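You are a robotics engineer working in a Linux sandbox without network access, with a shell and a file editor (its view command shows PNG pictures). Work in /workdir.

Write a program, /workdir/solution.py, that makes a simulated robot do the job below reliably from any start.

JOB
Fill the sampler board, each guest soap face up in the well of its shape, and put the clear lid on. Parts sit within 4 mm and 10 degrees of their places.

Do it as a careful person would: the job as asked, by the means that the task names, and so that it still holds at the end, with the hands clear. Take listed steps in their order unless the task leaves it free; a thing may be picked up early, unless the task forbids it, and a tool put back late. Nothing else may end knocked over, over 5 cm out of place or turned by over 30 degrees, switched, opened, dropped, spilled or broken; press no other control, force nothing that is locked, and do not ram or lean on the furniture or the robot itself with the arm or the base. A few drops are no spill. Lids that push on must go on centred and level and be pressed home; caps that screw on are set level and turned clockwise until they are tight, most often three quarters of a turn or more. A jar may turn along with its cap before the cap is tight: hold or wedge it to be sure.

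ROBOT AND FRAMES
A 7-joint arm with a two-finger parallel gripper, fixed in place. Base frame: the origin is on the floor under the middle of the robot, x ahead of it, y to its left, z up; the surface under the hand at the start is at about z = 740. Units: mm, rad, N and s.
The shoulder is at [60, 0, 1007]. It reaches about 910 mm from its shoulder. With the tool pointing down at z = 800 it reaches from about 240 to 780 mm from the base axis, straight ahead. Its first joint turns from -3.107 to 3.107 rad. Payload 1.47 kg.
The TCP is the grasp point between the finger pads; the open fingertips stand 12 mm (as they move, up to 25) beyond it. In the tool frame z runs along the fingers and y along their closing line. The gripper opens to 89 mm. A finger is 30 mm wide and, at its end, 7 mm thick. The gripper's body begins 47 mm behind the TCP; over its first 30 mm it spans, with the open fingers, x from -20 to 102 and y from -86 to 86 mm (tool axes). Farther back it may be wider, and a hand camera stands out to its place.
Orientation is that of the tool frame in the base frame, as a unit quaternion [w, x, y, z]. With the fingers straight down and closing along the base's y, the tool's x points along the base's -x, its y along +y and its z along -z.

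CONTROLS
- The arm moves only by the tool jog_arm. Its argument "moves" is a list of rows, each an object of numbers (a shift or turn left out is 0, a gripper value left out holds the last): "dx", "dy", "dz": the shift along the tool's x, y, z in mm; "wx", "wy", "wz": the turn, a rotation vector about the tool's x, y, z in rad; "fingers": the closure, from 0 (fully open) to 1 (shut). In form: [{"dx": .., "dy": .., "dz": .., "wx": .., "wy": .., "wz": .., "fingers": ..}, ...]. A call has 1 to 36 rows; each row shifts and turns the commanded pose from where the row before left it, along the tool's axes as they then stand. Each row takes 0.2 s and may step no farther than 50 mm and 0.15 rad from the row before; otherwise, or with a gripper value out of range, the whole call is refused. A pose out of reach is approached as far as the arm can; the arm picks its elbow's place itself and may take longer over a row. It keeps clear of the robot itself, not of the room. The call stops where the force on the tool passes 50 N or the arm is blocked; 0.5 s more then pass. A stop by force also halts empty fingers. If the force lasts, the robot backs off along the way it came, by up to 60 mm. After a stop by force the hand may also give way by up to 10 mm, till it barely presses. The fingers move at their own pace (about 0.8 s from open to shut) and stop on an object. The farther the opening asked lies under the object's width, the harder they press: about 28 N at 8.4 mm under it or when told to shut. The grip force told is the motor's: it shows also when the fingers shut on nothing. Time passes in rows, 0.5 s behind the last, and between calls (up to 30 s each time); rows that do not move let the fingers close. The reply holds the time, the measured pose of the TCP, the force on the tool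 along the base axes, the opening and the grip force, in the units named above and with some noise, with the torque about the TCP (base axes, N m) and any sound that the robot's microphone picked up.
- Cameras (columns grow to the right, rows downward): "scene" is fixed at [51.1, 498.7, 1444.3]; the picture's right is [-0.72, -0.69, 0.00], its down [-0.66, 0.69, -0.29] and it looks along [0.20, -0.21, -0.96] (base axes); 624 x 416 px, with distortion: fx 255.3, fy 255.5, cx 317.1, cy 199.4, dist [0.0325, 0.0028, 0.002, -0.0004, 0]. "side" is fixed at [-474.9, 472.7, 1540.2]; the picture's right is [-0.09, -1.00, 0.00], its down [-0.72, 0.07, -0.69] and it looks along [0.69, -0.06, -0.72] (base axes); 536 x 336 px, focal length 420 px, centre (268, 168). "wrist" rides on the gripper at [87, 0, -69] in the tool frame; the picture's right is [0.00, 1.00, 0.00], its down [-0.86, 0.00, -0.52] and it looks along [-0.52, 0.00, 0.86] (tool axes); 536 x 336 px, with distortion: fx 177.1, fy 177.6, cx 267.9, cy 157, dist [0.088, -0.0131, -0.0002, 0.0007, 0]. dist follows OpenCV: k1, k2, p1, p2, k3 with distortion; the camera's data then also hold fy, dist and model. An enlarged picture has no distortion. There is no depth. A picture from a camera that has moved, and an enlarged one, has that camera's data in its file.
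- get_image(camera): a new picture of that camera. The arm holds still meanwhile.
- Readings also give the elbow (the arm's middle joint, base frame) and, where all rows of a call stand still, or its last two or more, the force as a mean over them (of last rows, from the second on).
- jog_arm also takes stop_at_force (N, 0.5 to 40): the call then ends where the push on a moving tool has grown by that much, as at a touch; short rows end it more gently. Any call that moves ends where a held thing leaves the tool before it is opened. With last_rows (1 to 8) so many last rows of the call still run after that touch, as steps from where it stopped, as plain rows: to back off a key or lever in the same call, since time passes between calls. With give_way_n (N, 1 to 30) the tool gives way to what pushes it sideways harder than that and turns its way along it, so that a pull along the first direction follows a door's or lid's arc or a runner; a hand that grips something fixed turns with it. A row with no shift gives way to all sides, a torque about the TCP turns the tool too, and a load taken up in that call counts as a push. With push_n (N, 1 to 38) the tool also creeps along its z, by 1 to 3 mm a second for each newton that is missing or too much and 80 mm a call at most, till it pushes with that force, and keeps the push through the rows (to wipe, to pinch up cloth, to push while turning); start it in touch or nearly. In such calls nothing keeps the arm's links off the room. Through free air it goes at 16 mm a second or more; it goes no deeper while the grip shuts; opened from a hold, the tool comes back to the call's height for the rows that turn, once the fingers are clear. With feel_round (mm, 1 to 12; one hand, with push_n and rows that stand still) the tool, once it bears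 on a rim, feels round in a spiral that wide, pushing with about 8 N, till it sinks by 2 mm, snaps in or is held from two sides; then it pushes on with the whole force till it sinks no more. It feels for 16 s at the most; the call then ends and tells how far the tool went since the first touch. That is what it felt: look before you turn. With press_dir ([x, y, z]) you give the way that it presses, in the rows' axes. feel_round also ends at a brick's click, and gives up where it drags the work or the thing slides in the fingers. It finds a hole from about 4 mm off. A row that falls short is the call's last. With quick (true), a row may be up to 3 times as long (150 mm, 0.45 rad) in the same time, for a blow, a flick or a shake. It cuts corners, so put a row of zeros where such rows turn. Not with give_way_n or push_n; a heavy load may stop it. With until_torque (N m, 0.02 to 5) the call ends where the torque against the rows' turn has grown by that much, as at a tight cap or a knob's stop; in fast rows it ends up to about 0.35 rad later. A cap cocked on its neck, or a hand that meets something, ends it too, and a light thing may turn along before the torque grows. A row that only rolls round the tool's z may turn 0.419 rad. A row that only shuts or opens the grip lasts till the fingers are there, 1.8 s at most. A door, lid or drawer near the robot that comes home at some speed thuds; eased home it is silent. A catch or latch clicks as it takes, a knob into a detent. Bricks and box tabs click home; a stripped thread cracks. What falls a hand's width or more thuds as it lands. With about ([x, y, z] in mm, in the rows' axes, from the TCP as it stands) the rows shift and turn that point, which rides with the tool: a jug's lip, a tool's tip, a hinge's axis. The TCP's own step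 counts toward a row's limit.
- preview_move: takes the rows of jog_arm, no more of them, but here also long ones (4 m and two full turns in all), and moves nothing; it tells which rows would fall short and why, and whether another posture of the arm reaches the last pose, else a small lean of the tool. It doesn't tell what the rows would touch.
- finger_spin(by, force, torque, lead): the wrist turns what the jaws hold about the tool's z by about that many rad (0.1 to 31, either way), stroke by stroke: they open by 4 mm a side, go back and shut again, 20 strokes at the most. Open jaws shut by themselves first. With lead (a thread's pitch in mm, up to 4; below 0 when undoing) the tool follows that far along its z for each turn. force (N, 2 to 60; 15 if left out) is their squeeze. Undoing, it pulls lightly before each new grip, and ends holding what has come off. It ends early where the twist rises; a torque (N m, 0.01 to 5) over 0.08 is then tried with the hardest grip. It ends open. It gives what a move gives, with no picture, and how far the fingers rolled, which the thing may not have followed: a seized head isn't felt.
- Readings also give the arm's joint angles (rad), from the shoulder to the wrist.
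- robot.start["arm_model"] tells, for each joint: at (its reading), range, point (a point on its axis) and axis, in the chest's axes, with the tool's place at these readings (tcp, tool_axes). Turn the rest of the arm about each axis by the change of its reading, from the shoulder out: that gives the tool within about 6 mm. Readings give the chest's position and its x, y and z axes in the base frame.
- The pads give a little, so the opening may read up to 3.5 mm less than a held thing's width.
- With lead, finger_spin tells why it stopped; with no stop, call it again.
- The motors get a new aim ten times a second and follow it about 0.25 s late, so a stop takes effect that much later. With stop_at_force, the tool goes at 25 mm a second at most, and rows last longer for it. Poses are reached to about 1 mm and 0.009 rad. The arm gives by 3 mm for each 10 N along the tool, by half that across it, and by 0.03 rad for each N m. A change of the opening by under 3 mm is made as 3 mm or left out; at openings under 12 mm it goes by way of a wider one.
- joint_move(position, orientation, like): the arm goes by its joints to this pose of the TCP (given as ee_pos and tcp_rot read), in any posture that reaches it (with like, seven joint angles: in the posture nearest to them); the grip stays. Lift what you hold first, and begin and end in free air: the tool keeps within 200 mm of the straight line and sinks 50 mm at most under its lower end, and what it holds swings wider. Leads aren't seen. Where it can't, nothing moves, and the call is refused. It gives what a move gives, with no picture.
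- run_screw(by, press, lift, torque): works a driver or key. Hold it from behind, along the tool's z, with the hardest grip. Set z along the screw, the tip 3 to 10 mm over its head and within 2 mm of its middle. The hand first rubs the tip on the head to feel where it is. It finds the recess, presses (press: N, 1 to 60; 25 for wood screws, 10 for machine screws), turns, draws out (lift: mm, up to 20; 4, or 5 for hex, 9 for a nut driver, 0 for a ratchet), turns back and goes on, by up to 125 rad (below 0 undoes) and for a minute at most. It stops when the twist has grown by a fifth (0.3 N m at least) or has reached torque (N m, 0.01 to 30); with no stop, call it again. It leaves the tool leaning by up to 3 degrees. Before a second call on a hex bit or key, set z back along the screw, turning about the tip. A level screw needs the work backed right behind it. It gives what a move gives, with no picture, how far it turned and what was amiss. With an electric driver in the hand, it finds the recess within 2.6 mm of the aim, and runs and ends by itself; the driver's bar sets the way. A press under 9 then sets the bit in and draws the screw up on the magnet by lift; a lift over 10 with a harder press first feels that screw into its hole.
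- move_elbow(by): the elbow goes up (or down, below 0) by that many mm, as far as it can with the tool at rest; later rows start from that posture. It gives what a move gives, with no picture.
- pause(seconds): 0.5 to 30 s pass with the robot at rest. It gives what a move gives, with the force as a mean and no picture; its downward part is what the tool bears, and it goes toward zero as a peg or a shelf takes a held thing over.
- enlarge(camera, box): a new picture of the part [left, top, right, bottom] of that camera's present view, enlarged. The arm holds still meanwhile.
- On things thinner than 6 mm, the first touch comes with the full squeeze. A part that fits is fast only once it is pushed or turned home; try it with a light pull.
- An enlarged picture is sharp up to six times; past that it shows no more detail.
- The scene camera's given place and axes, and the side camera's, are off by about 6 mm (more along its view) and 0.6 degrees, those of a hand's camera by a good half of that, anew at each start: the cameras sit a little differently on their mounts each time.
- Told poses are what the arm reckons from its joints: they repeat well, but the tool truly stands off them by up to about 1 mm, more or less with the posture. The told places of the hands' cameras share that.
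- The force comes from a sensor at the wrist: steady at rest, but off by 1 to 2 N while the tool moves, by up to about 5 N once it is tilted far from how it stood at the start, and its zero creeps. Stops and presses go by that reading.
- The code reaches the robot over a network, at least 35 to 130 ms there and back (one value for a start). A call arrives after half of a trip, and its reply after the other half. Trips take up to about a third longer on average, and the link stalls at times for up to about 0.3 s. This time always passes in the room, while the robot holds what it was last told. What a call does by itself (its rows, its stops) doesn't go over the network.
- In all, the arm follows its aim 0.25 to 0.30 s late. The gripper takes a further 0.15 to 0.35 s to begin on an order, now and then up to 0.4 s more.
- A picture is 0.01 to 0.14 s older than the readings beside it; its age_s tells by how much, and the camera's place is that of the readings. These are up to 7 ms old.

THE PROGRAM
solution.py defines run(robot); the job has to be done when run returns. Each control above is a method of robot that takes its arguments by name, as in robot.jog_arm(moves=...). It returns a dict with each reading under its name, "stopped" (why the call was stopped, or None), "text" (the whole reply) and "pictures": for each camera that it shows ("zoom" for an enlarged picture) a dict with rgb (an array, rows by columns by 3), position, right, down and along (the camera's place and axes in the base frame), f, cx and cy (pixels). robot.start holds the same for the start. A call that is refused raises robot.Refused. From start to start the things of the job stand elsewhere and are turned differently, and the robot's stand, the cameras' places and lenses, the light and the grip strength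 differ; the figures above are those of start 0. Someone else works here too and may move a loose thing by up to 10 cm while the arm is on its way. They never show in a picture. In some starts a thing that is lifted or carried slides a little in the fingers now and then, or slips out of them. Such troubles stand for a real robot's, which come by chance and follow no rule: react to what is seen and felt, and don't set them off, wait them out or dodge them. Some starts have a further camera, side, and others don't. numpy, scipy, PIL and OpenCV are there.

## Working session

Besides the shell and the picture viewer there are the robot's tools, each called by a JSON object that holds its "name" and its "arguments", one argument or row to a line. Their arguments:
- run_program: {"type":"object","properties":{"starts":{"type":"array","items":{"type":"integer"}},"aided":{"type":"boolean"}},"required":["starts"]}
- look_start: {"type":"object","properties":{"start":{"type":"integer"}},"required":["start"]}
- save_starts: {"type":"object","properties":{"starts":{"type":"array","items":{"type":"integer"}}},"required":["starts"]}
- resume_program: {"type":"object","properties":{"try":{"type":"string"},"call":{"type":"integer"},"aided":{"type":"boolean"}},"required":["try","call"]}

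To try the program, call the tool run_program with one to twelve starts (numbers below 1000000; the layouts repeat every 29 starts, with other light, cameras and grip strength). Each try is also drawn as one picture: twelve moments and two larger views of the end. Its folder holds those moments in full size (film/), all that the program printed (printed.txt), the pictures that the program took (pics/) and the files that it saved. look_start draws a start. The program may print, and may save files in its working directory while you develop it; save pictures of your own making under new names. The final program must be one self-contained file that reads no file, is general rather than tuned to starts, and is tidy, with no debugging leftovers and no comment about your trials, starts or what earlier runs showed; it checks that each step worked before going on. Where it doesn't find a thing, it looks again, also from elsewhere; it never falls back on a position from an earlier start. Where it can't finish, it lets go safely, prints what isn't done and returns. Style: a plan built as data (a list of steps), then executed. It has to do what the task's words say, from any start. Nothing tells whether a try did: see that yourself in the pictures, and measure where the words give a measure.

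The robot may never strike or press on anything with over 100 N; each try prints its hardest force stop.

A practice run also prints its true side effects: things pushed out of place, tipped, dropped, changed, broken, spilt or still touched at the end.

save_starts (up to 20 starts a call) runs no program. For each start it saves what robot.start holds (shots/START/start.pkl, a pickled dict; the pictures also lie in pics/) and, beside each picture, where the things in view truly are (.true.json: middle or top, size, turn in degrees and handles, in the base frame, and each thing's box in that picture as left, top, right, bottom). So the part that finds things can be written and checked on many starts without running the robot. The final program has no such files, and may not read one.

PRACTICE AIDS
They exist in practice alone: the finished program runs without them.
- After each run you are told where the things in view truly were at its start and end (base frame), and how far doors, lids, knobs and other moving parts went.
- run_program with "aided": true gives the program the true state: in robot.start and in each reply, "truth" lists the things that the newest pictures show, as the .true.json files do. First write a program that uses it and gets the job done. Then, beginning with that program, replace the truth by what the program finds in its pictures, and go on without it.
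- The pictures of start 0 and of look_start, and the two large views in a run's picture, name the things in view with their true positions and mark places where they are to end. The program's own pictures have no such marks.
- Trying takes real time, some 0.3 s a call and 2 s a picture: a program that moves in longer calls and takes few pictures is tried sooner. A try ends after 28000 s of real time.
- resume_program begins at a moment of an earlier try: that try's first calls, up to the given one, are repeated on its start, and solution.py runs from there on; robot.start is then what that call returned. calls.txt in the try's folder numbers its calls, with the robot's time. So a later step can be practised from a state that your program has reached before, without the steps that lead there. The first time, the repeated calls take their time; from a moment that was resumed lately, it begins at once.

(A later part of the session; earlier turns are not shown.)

```bash
cd /workdir && sed -n 1100,1450p solution.py
```

```text
                limit = MAX_LEAN["camera up" if lean > 0 else "camera down"]
                grips.append(righting(soap, tool, width, limit,
                                      cost / 2 + abs(aside) / 5 + (13 - overlap) / 3))
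    for heading, side, beyond in grid(np.arange(24) * np.pi / 12, [-1, 1], [-8, -3, 2]):
        tool = tool_pose((0, 0, half), heading) @ pose(turn=(side * np.pi / 2, 0, 0))
        grips.append(righting(soap, tool @ pose((0, 0, beyond)), SOAP_HEIGHT + 0.6,
                              MAX_LEAN["sideways"], (2 - beyond) / 3))
    return grips


def righting(soap, tips, width, limit, cost):
    """The grip with the fingertips there, which puts the soap down as nearly face up as it can.

    Let go at a tilt under 0.75 rad a soap settles face up; from more it comes to lie on its side.
    """
    tool = tips @ pose((0, 0, -fingertip(width)))
    tilt = max(np.pi - tilt_of(tool) - limit, 0.0)
    rest = pose(turn=tilt * unit(np.cross(tool[:3, 2] + 1e-9 * tool[:3, 0], (0, 0, -1))))
    rest = raised(rest, -soap.corners(rest)[:, 2].min())
    drop = max(2 - apply(rest @ tool, hand_points(round(width + RELEASE_PLAY)))[:, 2].min(), 0)
    cost += drop + np.interp(tilt, [0, 0.75, 0.8, 1.9, 2.0], [0, 5, 25, 27, 50])
    return Grip(tool, width, cost, raised(rest, drop))


class Planner:
    """Chooses how to move one part among the obstacles; shunned are tool poses that failed."""

    def __init__(self, part, board, obstacles, shunned):
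        self.part, self.board, self.obstacles, self.shunned = part, board, obstacles, shunned

    def hand_cost(self, tool, opening):
        """How awkward it is to come down to this pose; infinite where it can't be done."""
        tilt = np.pi - tilt_of(tool)
        if tilt > 1.1 or is_cramped(tool):
            return np.inf
        stretch, bend, roll = arm_for(tool)
        stretch = max(stretch, *(arm_for(above).stretch for above in (
            raised(tool, LIFT), raised(backed(tool, 30), LIFT - 25))))
        swing = abs(roll - posture_of(tool)[2])
        if stretch > MAX_STRETCH or abs(roll) > 2.8 or not 0.3 < bend < 2.3 or swing > 1.3:
            return np.inf
        room = clearance(tool, opening, self.obstacles)
        strains = np.maximum([(stretch - 630) / 7, (abs(roll) - 2.5) * 10, (0.5 - bend) * 8,
                              (swing - 0.6) * 3, (4 - room) * 0.55], 0)
        failures = sum(norm(off[:2]) < 30 and norm(off[3:]) < 0.35
                       for off in (difference(tool, other) for other in self.shunned))
        cost = 3 * tilt + 5 * tilt ** 2 + 0.15 * roll ** 2 + strains @ strains + 4 * failures
        return cost if room > -3 else np.inf

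    def pick_cost(self, frame, grip):
        return self.hand_cost(frame @ grip.tool, grip.width + self.part.play)

    def seat_cost(self, seat, tool, width):
        """The cost of seating the part, held with the tool there in its frame."""
        height = release_height(tool, width)
        if height > SINK - 1.5:
            return np.inf
        return self.hand_cost(raised(self.board @ seat, height) @ tool, width + RELEASE_PLAY)

    @cached_property
    def seatings(self):
        """For each grip that can seat the part, the best way to do it."""
        seats = [self.part.seat @ turn for turn in self.part.turns]
        moves = []
        for grip in upright_grips(self.part):
            if np.pi - tilt_of(grip.tool) < 0.5:
                costs = [self.seat_cost(seat, grip.tool, grip.width) for seat in seats]
                moves.append(Move(grip.cost + min(costs), grip, seats[np.argmin(costs)], None))
        return [move for move in moves if move.cost < np.inf]

    def transfer(self, frame):
        """The best way from where the part lies straight to its seat."""
        return min((move._replace(cost=move.cost + self.pick_cost(frame, move.grip))
                    for move in self.seatings), key=first, default=NO_MOVE)

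    def put_down(self, grips, spot):
        """The best way on to the seat by a stop at this spot, of grips that come with a cost."""
        moves = []
        for yaw in np.arange(0, 2 * np.pi, np.pi / 9):
            onward = min(self.transfer(level(spot, yaw)).cost, 50)
            for cost, grip in grips:
                stop = level(spot, yaw) @ grip.rest
                there = max(self.hand_cost(tool, grip.width + self.part.play)
                            for tool in (stop @ grip.tool, withdrawn(stop @ grip.tool)))
                moves.append(Move(cost + there + onward, grip, None, stop))
        return min(moves, key=first, default=NO_MOVE)

    def detour(self, frame, spot, grips):
        """The best way by a stop at this spot."""
        picks = [(grip.cost + self.pick_cost(frame, grip), grip) for grip in grips]
        picks = [pick for pick in picks if pick[0] < np.inf]
        picks.sort(key=lambda pick: pick[0] + 6 * (np.pi - tilt_of(pick[1].rest @ pick[1].tool)))
        return self.put_down(picks[:20], spot)

    def best_move(self, frame, spot):
        """Straight to the seat, unless a stop at the spot makes things much easier."""
        direct = self.transfer(frame)
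        if direct.cost < 4:
            return direct
        detour = self.detour(frame, spot, upright_grips(self.part))
        if self.part is not LID and (tilt_of(frame) > 0.1 or min(direct.cost, detour.cost) > 15):
            detour = min(detour, self.detour(frame, spot, righting_grips(self.part)), key=first)
        return detour if detour.cost + 2.5 < direct.cost else direct


# ---------------------------------------------------------------- what is where

class Setback(Exception):
    """Something didn't work out; undoes names the parts that turned out not to be in place."""

    def __init__(self, reason, undoes=()):
        super().__init__(reason)
        self.undoes = undoes


class Scene:
    """What is known of the things on the table, and the cameras that tell it."""

    def __init__(self, robot, arm):
        self.robot, self.arm = robot, arm
        self.tints, self.correction = {}, np.eye(4)
        self.first_views = {camera: self.view(camera, picture)
                            for camera, picture in robot.start["pictures"].items()}
        self.table, self.table_z = np.zeros((0, 2)), TABLE_Z
        self.board = self.lid = None
        self.board_way = np.zeros(3)                  # of the board's length, as last measured
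        self.places = {name: [] for name in SOAPS}    # where each soap may be, likeliest first
        self.filled = set()

    def view(self, camera, picture):
        on_hand = (self.correction, self.arm.opening) if camera == "wrist" else ()
        view = View(picture, self.tints.get(camera), *on_hand)
        self.tints[camera] = view.table_tint
        return view

    def look(self, camera="wrist"):
        return self.view(camera, self.robot.get_image(camera=camera)["pictures"][camera])

    def look_closely(self, points, margin=1.3):
        """An enlarged picture from the hand that holds these points."""
        lens = self.first_views["wrist"]
        camera = self.arm.tool @ CAMERA_MOUNT @ self.correction
        pixels = lens.project(apply(lens.frame @ inverse(camera), points))
        low, high = (np.clip(bound(pixels, 0), 0, lens.size) for bound in (np.min, np.max))
        half = lens.size / 2 * np.clip(margin * ((high - low) / lens.size).max(), 0.2, 0.9)
        middle = np.clip((low + high) / 2, half, lens.size - half)
        box = [int(round(side)) for side in (*(middle - half), *(middle + half))]
        return self.view("wrist", self.robot.enlarge(camera="wrist", box=box)["pictures"]["zoom"])

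    def survey(self, views):
        """Take in all that wide pictures show."""
        near = np.array([*SHOULDER[:2] + turned([450, 0], azimuth_of(self.arm.tool[:3, 3])) / 2,
                         TABLE_Z])
        for view in views:
            outline = view.table_outline()
            if outline is not None:
                corners = view.on_plane(outline, TABLE_Z)[:, :2]
                self.table = hull(np.vstack([self.table, corners[norm(corners) < 1500]]))
        if self.board is None:
            score, frame = max((find_board(view, near, 800) for view in views), key=first)
            self.board = frame if score > 0.25 else None
        if self.lid is None:
            score, frame = max((find_lid(view, near, 800, self.board) for view in views), key=first)
            self.lid = frame if score > 0.1 else None
        self.note_soaps(views)

    def note_soaps(self, views):
        """Put clear sightings of the loose soaps first and keep doubtful ones for later."""
        for name in SOAPS.keys() - self.filled:
            sightings = [(score * self.trust(view, middle), middle) for view in views
                         for score, middle in soap_sightings(view, SOAPS[name])]
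            sightings.sort(key=first, reverse=True)
            ranked = [middle for score, middle in sightings if score > 0.5] + self.places[name]
            self.places[name] = []
            for middle in ranked + [middle for _, middle in sightings]:
                if all(norm(middle - other) > 35 for other in self.places[name]):
                    self.places[name].append(middle)

    def note_place(self, part, frame):
        if part is LID:
            self.lid = level((*frame[:2, 3], self.table_z), yaw_of(frame))
        else:
            middle = apply(frame, (0, 0, SOAP_HEIGHT / 2))
            self.places[part.name] = [np.r_[middle[:2], self.table_z + SOAP_HEIGHT / 2]]

    def trust(self, view, point):
        """Less for what is seen from afar, or where the board and the lid add their colours."""
        busy = any(frame is not None and outside(CASE, apply(inverse(frame), point)[:2]) < 8
                   for frame in (self.board, self.lid))
        return (0.3 if busy else 1.0) * np.interp(view.scale(point), [0.3, 0.6], [0.6, 1.0])

    def see_board(self, views, spread, in_front=()):
        """Measure the board, and find it anew if it has been moved.

        A full board shows few edges, so it counts as moved only if that fits them better.
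        """
        targets = [board_target(view, self.filled, in_front) for view in views]
        fits = [fit(targets, self.board, spread, 8)]
        if self.filled and norm(fits[0].frame[:3, 3] - self.board[:3, 3]) > 1.5:
            unmoved = fit(targets, self.board, UNMOVED, 2)
            if unmoved.quality > fits[0].quality - 0.02:
                fits = [unmoved]
        if fits[0].quality < 0.8 or self.board[:3, 0] @ self.board_way <= 0:
            rough = find_board(views[0], self.board[:3, 3], 130)[1]
            fits += [fit(targets, raised(rough, self.table_z - TABLE_Z) @ turn, spread, 12)
                     for turn in LID.turns if rough is not None]
        if self.filled:
            fits = [found for found in fits if found.frame[:3, 0] @ self.board_way > 0]
        if not fits or best_fit(fits).quality < 0.65:
            raise Setback("the board is not to be seen", undoes=["board"])
        self.board = best_fit(fits).frame
        self.board_way = self.board[:3, 0]

    def glimpse_board(self, views, in_front=()):
        """Refine the board's pose from the few edges that a close view shows."""
        targets = [board_target(view, self.filled, in_front) for view in views]
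        self.board = fit(targets, self.board, UNMOVED, 2).frame

    def shows_seated(self, view, soap):
        seat = self.board @ soap.seat
        found = fit(soap_targets([view], soap, upper_only=True), seat, IN_WELL, 1.5)
        return (found.quality > 0.65 and norm(found.frame[:3, 3] - seat[:3, 3]) < 2.5
                and face_likeness(view, soap, found.frame) > 0.2)

    def obstacles(self, but):
        """The table, and then all that stands on it."""
        found = [Obstacle(rectangle(9000, 9000), self.table_z),
                 obstacle(self.board, CASE, WELL_FLOOR), obstacle(self.board, SLAB, BOARD_TOP)]
        if self.lid is not None and but is not LID:
            found.append(obstacle(self.lid, CASE, LID_FRAME[1]))
            found.append(obstacle(self.lid, LID.handle, KNOB_TOP))
        for name, soap in SOAPS.items():
            if soap is not but and name in self.filled:
                found.append(obstacle(self.board @ soap.seat, soap.hull, SOAP_HEIGHT))
            elif soap is not but and self.places[name]:
                frame = level((*self.places[name][0][:2], self.table_z), 0)
                found.append(obstacle(frame, circle(25), SOAP_HEIGHT))
        return found

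    def spots(self, radii, step, near):
        """Points on the table, the nearest first, each with its distance from the table's edge."""
        points = [around_shoulder(radius, azimuth, self.table_z)
                  for radius in radii for azimuth in np.arange(-2.4, 2.5, step)]
        points.sort(key=lambda point: norm(point[:2] - near[:2]))
        if len(self.table) < 3:
            return [(0.0, point) for point in points]
        spots = [(-outside(self.table, point[:2]), point) for point in points]
        return [spot for spot in spots if spot[0] >= min(80, max(spots, key=first)[0])]

    def free_spot(self, part, near):
        """A handy place with room all round it, well inside the table's edges."""
        def room(inside, point):
            gaps = [outside(thing.outline, point[:2]) for thing in things]
            return min(norm(part.hull).max() + 60, *gaps, inside - (0 if part is LID else 120))

        things = self.obstacles(but=part)[1:]
        return max(self.spots(range(400, 641, 40), 0.07, near), key=lambda spot: room(*spot))[1]


# ---------------------------------------------------------------- the job

Hold = namedtuple("Hold", "part grip in_hand")

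TOUCH = 4.0
GAP = 3.5                           # above the board's top, for the last look
# Shifts along the tool's x and y, taken in turn while a part meets the rim of its seat.
AIMS = [(-0.25, 0), (-1.0, 0), (0.6, 0), (-0.25, 0.7), (-0.25, -0.7), (-1.6, 0)]
CALIBRATION_VIEWS = [(300, 0, 0, 0.2), (240, 1.4, 0, 0.2), (270, 1.3, -0.3, 0.75),
                     (240, -1.3, 0.4, 0), (240, -1.7, 0, 0.2)]   # distance, roll, lean, slant


def misfit(part, frame, goal):
    """How far, at most, the underside of a part lies beside its place."""
    underside = at_height(part.hull, 0.0)
    return norm((apply(frame, underside) - apply(goal, underside))[:, :2]).max()


class Job:
    def __init__(self, robot):
        self.arm = Arm(robot)
        self.scene = Scene(robot, self.arm)
        self.hold = None
        self.shunned = []

    # ---- moving

    def go(self, *stops, **how):
        """A move that has to get through."""
        arrived = self.arm.move(*stops, **how)
        self.check_hold()
        miss = difference(self.arm.tool, stops[-1])
        if not arrived and (self.arm.stopped or norm(miss[:3]) > 15 or norm(miss[3:]) > 0.15):
            self.shunned.append(stops[-1])
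            raise Setback(f"a move fell short ({self.arm.stopped or 'out of reach'})")

    def check_hold(self):
        if self.hold and self.arm.stopped:
            self.arm.set_fingers(0)
        if self.hold and self.arm.opening < 12:
            (part, _, in_hand), self.hold = self.hold, None
            self.scene.note_place(part, self.arm.tool @ in_hand)
            raise Setback(f"the {part.name} slipped out of the fingers")

    def overhead(self, tool):
        """The pose, raised till the hand and its load clear all that stands on the table."""
        points = apply(tool, hand_points(30))
        if self.hold:
            points = np.vstack([points, self.hold.part.corners(tool @ self.hold.in_hand)])
        return raised(tool, max(self.scene.table_z + KNOB_TOP + 8 - points[:, 2].min(), 0))

    def travel(self, target, opening=None):
        ends = [self.overhead(self.arm.aim), self.overhead(target)]
        way = list(way_between(*ends, self.arm.wrist_roll))
        sag = self.overhead(way[len(way) // 2])[2, 3] - way[len(way) // 2][2, 3]
        self.go(*(raised(end, sag) for end in ends), target, opening=opening)

    def untwist(self, near, limit=0.8):
        """Set the arm's posture right, over the middle of the table, if the elbow has wandered."""
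        if self.arm.twist > limit:
            spot = max(self.scene.spots([520], 0.1, near), key=lambda spot: min(spot[0], 250))[1]
            home = tool_pose(spot + (0, 0, 240), azimuth_of(spot))
            if not self.arm.move(self.overhead(self.arm.aim), home):
                self.arm.move(raised(self.arm.aim, 100))
            self.arm.untwist(home)
            self.check_hold()

    def look_at(self, point, distance, roll=None):
        """Bring the hand camera over a point, at a slant; if it is far off, from the near side."""
        self.untwist(point)
        if roll is None:
            roll = np.clip(self.arm.wrist_roll, -1.6, 1.6) if radius_of(point) < 600 else 0.0
        tool = viewpoint(point, distance, roll, 0.0, 0.45)
        if arm_for(tool).stretch > MAX_STRETCH + 0.12 * distance:
            tool = viewpoint(point, distance, 0.4 * roll, 0.5, -0.45)
        self.travel(within_reach(tool), MAX_OPENING)

    def look_round(self, points, distance):
        """Close views of these points from three sides."""
        views = []
        for roll in np.array([2.0, 0.0, -2.0]) * np.copysign(1, self.arm.wrist_roll):
            self.look_at(points.mean(0), distance, roll)
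            views.append(self.scene.look_closely(points, 1.1))
        return views

    def searches(self):
        """Yields at once, and then after each look over the table from another place."""
        yield
        for _, spot in self.scene.spots([480], 0.5, self.arm.tool[:3, 3]):
            self.untwist(spot)
            self.travel(within_reach(viewpoint(spot, 400, 0.0, 0.3, 0.1)), MAX_OPENING)
            self.scene.survey([self.scene.look(camera) for camera in self.scene.first_views])
```

```bash
cd /workdir && sed -n 1450,1790p solution.py
```

```text
            self.scene.survey([self.scene.look(camera) for camera in self.scene.first_views])
            yield

    # ---- the board

    def survey(self):
        self.scene.survey(list(self.scene.first_views.values()))

    def find_board(self):
        scene = self.scene
        for _ in self.searches():
            if scene.board is not None:
                self.travel(within_reach(viewpoint(scene.board[:3, 3], *CALIBRATION_VIEWS[0])))
                view = scene.look()
                try:
                    scene.see_board([view], FREE)
                    return scene.note_soaps([view])
                except Setback:
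                    scene.board = None
        raise Setback("the board was not found")

    def calibrate(self):
        scene, views, boards = self.scene, [], []
        self.find_board()
        self.untwist(scene.board[:3, 3], limit=0.35)
        for view in CALIBRATION_VIEWS:
            top = raised(scene.board, BOARD_TOP)
            self.travel(within_reach(viewpoint(top[:3, 3], *view)), MAX_OPENING)
            views.append(scene.look_closely(apply(top, at_height(SLAB, 0.0)), margin=1.1))
            scene.see_board(views[-1:], FREE)
            boards.append(scene.board)
        correction, board, disagreement = solve_mount(views, boards)
        if disagreement > 2.0:
            raise Setback("the views of the board disagree")
        scene.correction, scene.board, scene.table_z = correction, board, board[2, 3]

    # ---- taking and placing

    def planner(self, part):
        return Planner(part, self.scene.board, self.scene.obstacles(but=part), self.shunned)

    def measure_again(self, part, guess):
        """A view of a part at rest from between the fingers, and the part's pose in it."""
        if part is LID:
            view = self.scene.look()
            return view, fit([lid_target(view)], guess, ON_TABLE, 5)
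        view = self.scene.look_closely(part.corners(guess))
        return view, fit_soap_again(view, part, guess)

    def pick(self, part, frame, grip):
        """Come up to a part, look at it once more from just before it, and grip it."""
        opening = grip.width + part.play
        handle = apply(inverse(grip.tool), part.hides(np.eye(4))[0])
        standoff = fingertip(opening) + 10 - handle[:, 2].min()
        self.travel(backed(frame @ grip.tool, standoff), opening)
        found = self.measure_again(part, frame)[1]
        if found.quality < 0.5 or misfit(part, found.frame, frame) > 6:
            self.shunned.append(frame @ grip.tool)
            raise Setback(f"the {part.name} is not where it was")
        tool = found.frame @ grip.tool
        reached = self.arm.move(backed(tool, standoff - 6), tool, step=4, touch=2 * TOUCH)
        if reached:
            self.arm.set_fingers(0)
        if not reached or not 18 < self.arm.opening < opening - 3:
            self.shunned.append(tool)
            self.arm.set_fingers(opening)
            self.go(backed(self.arm.aim, standoff), step=15)
            raise Setback(f"the fingers got no hold of the {part.name}")
        self.hold = Hold(part, grip, inverse(grip.tool))
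        view, gripped = self.measure_again(part, found.frame)
        frame = gripped.frame if gripped.quality > 0.6 else found.frame
        self.hold = Hold(part, grip, inverse(view.tool) @ frame)

    def measure_held(self, beside=np.zeros((0, 3))):
        """Where the part in the hand is now, as it may have slid, and the views that tell it."""
        scene, (part, _, in_hand) = self.scene, self.hold
        frame = self.arm.tool @ in_hand
        if part is LID:
            halves = [at_height(rectangle(150, 136) + (x, 0), 20.0) for x in (-78, 78)]
            views = [scene.look_closely(apply(frame, half), 1.0) for half in halves]
            found = fit_held_lid(views, views[0].tool @ in_hand)
        else:
            views = [scene.look_closely(np.vstack([part.corners(frame), beside]), 1.5)]
            found = fit_held_soap(views[0], part, views[0].tool @ in_hand)
        if found.quality < 0.6:
            raise Setback(f"the {part.name} sits badly in the fingers")
        self.hold = self.hold._replace(in_hand=inverse(views[0].tool) @ found.frame)
        return found.frame, views

    def hover_over(self, seat):
        """Carry the held part over its seat, and see there how both of them stand."""
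        scene, part = self.scene, self.hold.part
        for _ in range(4):
            before = scene.board
            self.travel(self.overhead(before @ seat @ inverse(self.hold.in_hand)))
            frame, views = self.measure_held(part.corners(before @ seat, SINK))
            scene.see_board([scene.look()] + views, ON_TABLE, part.hides(frame))
            if self.planner(part).seat_cost(
                    seat, inverse(self.hold.in_hand), self.arm.opening) == np.inf:
                raise Setback(f"the {part.name} needs another grip")
            if misfit(part, frame, scene.board @ seat) < 8:
                return frame
        raise Setback(f"the {part.name} does not come over its place")

    def align(self, seat, frame):
        """Bring the held part just above its seat; gives the tool's pose with the part seated."""
        scene, part = self.scene, self.hold.part
        for _ in range(4):
            goal = raised(scene.board @ seat, SINK + GAP)
            tool = goal @ inverse(frame) @ self.arm.aim
            self.go(raised(tool, max(frame[2, 3] - goal[2, 3] - 10, 0)), tool, step=5, touch=TOUCH)
            frame, views = self.measure_held()
            scene.glimpse_board(views, part.hides(frame))
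            goal = scene.board @ seat
            if misfit(part, frame, goal) < 1.0 and norm(difference(frame, goal)[3:5]) < 0.03:
                break
        return goal @ inverse(frame) @ self.arm.aim

    def lower_into(self, seat):
        """Set the held part into its seat and let go of it."""
        part = self.hold.part
        for aim in AIMS:
            seated = self.align(seat, self.hover_over(seat))
            seated = pose(seated[:3, :2] @ aim * [1, 1, 0]) @ seated
            short_by = release_height(inverse(self.hold.in_hand), self.arm.opening)
            self.arm.move(raised(seated, SINK + GAP - 1), raised(seated, short_by or -part.press),
                          step=1.5, touch=TOUCH)
            self.check_hold()
            if self.arm.tool[2, 3] - seated[2, 3] < min(short_by + 3, SINK - 1):
                return self.let_go(RELEASE_PLAY + 2)
            self.go(raised(self.arm.aim, 15), step=10)
        self.shunned.append(seated)
        raise Setback(f"the {part.name} does not go into its place")

    def let_go(self, play):
        self.scene.note_place(self.hold.part, self.arm.tool @ self.hold.in_hand)
        self.arm.set_fingers(self.arm.opening + play)
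        self.hold = None
        away = withdrawn(self.arm.aim)
        self.go(away, self.overhead(away), step=10)

    def set_down(self, tool):
        """Lower the held part till it touches, which it should with the tool there, and let go."""
        self.travel(self.overhead(tool))
        self.arm.move(raised(tool, 12), step=4, touch=TOUCH)
        if not self.arm.stopped:
            self.arm.move(raised(tool, -12), step=1.5, touch=TOUCH)
        self.check_hold()
        self.let_go(self.hold.part.play)

    def bring_home(self, part, find):
        """Move a part to its seat, by stops on the table if it has to be turned or righted."""
        for _ in range(5):
            frame = find()
            if frame is None:
                return
            move = self.planner(part).best_move(frame, self.scene.free_spot(part, frame[:3, 3]))
            if move.cost == np.inf:
                break
            self.pick(part, frame, move.grip)
            if move.stop is None:
                return self.lower_into(move.seat)
            self.set_down(move.stop @ move.grip.tool)
        raise Setback(f"the {part.name} can't be brought to its place")

    def get_clear(self):
        """Bring the hand up from among the things, and put down what it still holds."""
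        self.go(self.overhead(self.arm.aim), step=20)
        if self.hold:
            part, grip, _ = self.hold
            self.untwist(self.arm.tool[:3, 3])
            spot = self.scene.free_spot(part, self.arm.tool[:3, 3])
            self.set_down(self.planner(part).put_down([(0, grip)], spot).stop @ grip.tool)

    def put_down_here(self):
        """The last resort to empty the hand."""
        if self.hold:
            lowest = self.hold.part.corners(self.arm.aim @ self.hold.in_hand)[:, 2].min()
            self.arm.move(raised(self.arm.aim, self.scene.table_z - lowest), step=2, touch=TOUCH)
            self.let_go(RELEASE_PLAY + 2)

    # ---- the soaps

    def places_of(self, soap):
        """Yields the places where a soap may be, each with the hand camera over it."""
        scene = self.scene
        for _ in self.searches():
            tried, expected = [], scene.places[soap.name][:1]
            for _ in range(5):
                fresh = [place for place in scene.places[soap.name]
                         if all(norm(place - other) > 35 for other in tried)]
                if not fresh:
                    break
                self.look_at(fresh[0], 200)
                view = scene.look()
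                scene.note_soaps([view])
                seen = [middle for _, middle in soap_sightings(view, soap)
                        if norm(middle - fresh[0]) < 45]
                tried += fresh[:1] + seen[:1]
                yield from seen[:1]
            for place in expected:
                self.look_at(place, 200)
                yield place
            scene.places[soap.name] = []

    def find_soap(self, soap):
        """The pose of a soap, or None if it sits face up in its well."""
        scene = self.scene
        for place in self.places_of(soap):
            near = np.r_[place[:2], scene.table_z]
            view = scene.look_closely(soap.corners(level(near, 0)), 1.9)
            if norm((scene.board @ soap.seat)[:2, 3] - near[:2]) < 30:
                scene.glimpse_board([view])
                if (scene.shows_seated(view, soap)
                        and panel_evidence(view, soap, scene.board @ soap.seat) > 0):
                    return None
            found = fit_standing_soap(view, soap, near, 15)
            if (found.quality < 0.75 or face_likeness(view, soap, found.frame) < 0.4
                    or panel_evidence(view, soap, found.frame) <= 0):
                if colour_area(view, soap, near) < 250:
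                    continue
                views = self.look_round(near + grid([-40, 40], [-40, 40], [0, 45]), 200)
                found = fit_fallen_soap(views, soap, near + (0, 0, SOAP_HEIGHT / 2))
            if found.quality > 0.55:
                scene.note_place(soap, found.frame)
                return found.frame
        raise Setback(f"the {soap.name} was not found")

    def seat_soap(self, soap):
        scene = self.scene
        self.bring_home(soap, lambda: self.find_soap(soap))
        view = scene.look_closely(soap.corners(scene.board @ soap.seat), 1.6)
        if not scene.shows_seated(view, soap):
            raise Setback(f"the {soap.name} is not seated")
        scene.filled.add(soap.name)

    def check_wells(self):
        scene, missing = self.scene, []
        self.look_at(scene.board[:3, 3], 260)
        scene.see_board([scene.look()], ON_TABLE)
        view = scene.look_closely(LID.corners(scene.board), 1.1)
        scene.see_board([view], ON_TABLE)
        for soap in [soap for soap in SOAPS.values() if not scene.shows_seated(view, soap)]:
            self.look_at((scene.board @ soap.seat)[:3, 3], 200)
            scene.see_board([scene.look()], ON_TABLE)
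            closer = scene.look_closely(soap.corners(scene.board @ soap.seat))
            if not scene.shows_seated(closer, soap):
                missing.append(soap.name)
                scene.filled.discard(soap.name)
                scene.note_place(soap, scene.board @ soap.seat)
        if missing:
            raise Setback("not seated: " + ", ".join(missing), undoes=missing)

    # ---- the lid

    def is_closed(self, frame):
        """Whether the lid, in this pose, sits home on the board."""
        return any(norm(LID.corners(frame) - LID.corners(self.scene.board @ LID.seat @ turn)).max()
                   < 3.5 for turn in LID.turns)

    def find_lid(self):
        """The pose of the lid, or None if it sits home on the board."""
        scene = self.scene
        for _ in self.searches():
            if scene.lid is None:
                continue
            self.look_at(scene.lid[:3, 3], 320)
            view = scene.look()
            roughs = [find_lid(view, scene.lid[:3, 3], 150, scene.board, lift)[1]
                      for lift in (0, 12, 24, 34)]
            roughs = [raised(rough, scene.table_z - TABLE_Z)
                      for rough in roughs if rough is not None]
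            scene.lid = None
            if not roughs:
                continue
            view = scene.look_closely(LID.corners(roughs[0]), 1.15)
            found = fit([lid_target(view)], roughs[0], ON_TABLE, 12)
            if found.quality < 0.8:
                found = fit_fallen_lid(self.look_round(LID.corners(roughs[-1]), 320), roughs)
            if found.quality > 0.4:
                scene.note_place(LID, found.frame)
                return None if self.is_closed(found.frame) else found.frame
        raise Setback("the lid was not found")

    def put_lid_on(self):
        self.bring_home(LID, self.find_lid)

    def check_lid(self):
        scene = self.scene
        self.look_at(scene.board[:3, 3], 280)
        view = scene.look_closely(LID.corners(scene.board), 1.2)
        found = fit([lid_target(view)], scene.board @ LID.seat, FREE, 6)
        if found.quality < 0.5 or not self.is_closed(found.frame):
            raise Setback("the lid is not seated", undoes=["lid"])


# ---------------------------------------------------------------- the plan

Step = namedtuple("Step", "name title action arguments after")

PLAN = [
    Step("survey", "look over the table", Job.survey, (), []),
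    Step("board", "measure the board", Job.calibrate, (), ["survey"]),
    *(Step(name, f"seat the {name} soap", Job.seat_soap, (soap,), ["board"])
      for name, soap in SOAPS.items()),
    Step("wells", "check the wells", Job.check_wells, (), ["board", *SOAPS]),
    Step("lid", "put the lid on", Job.put_lid_on, (), ["board", "wells"]),
    Step("closed", "check the lid", Job.check_lid, (), ["lid"]),
]
TRIES = 9


def run(robot):
    job, done, failures = Job(robot), set(), Counter()
    troubles = (Setback, robot.Refused, ValueError, cv2.error)
    while True:
        due = [step for step in PLAN if step.name not in done and done.issuperset(step.after)
               and failures[step.name] < TRIES]
        if not due:
            break
        step = min(due, key=lambda step: failures[step.name] // 3)
        try:
            step.action(job, *step.arguments)
            done.add(step.name)
            print("done:", step.title)
        except troubles as trouble:
            print(f"{step.title}: {trouble}")
            failures[step.name] += 1
            done.difference_update(getattr(trouble, "undoes", ()))
            for recover in (job.get_clear, job.get_clear, job.put_down_here):
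                with suppress(*troubles):
                    recover()
    for step in PLAN:
        if step.name not in done:
            print("NOT DONE:", step.title)
```

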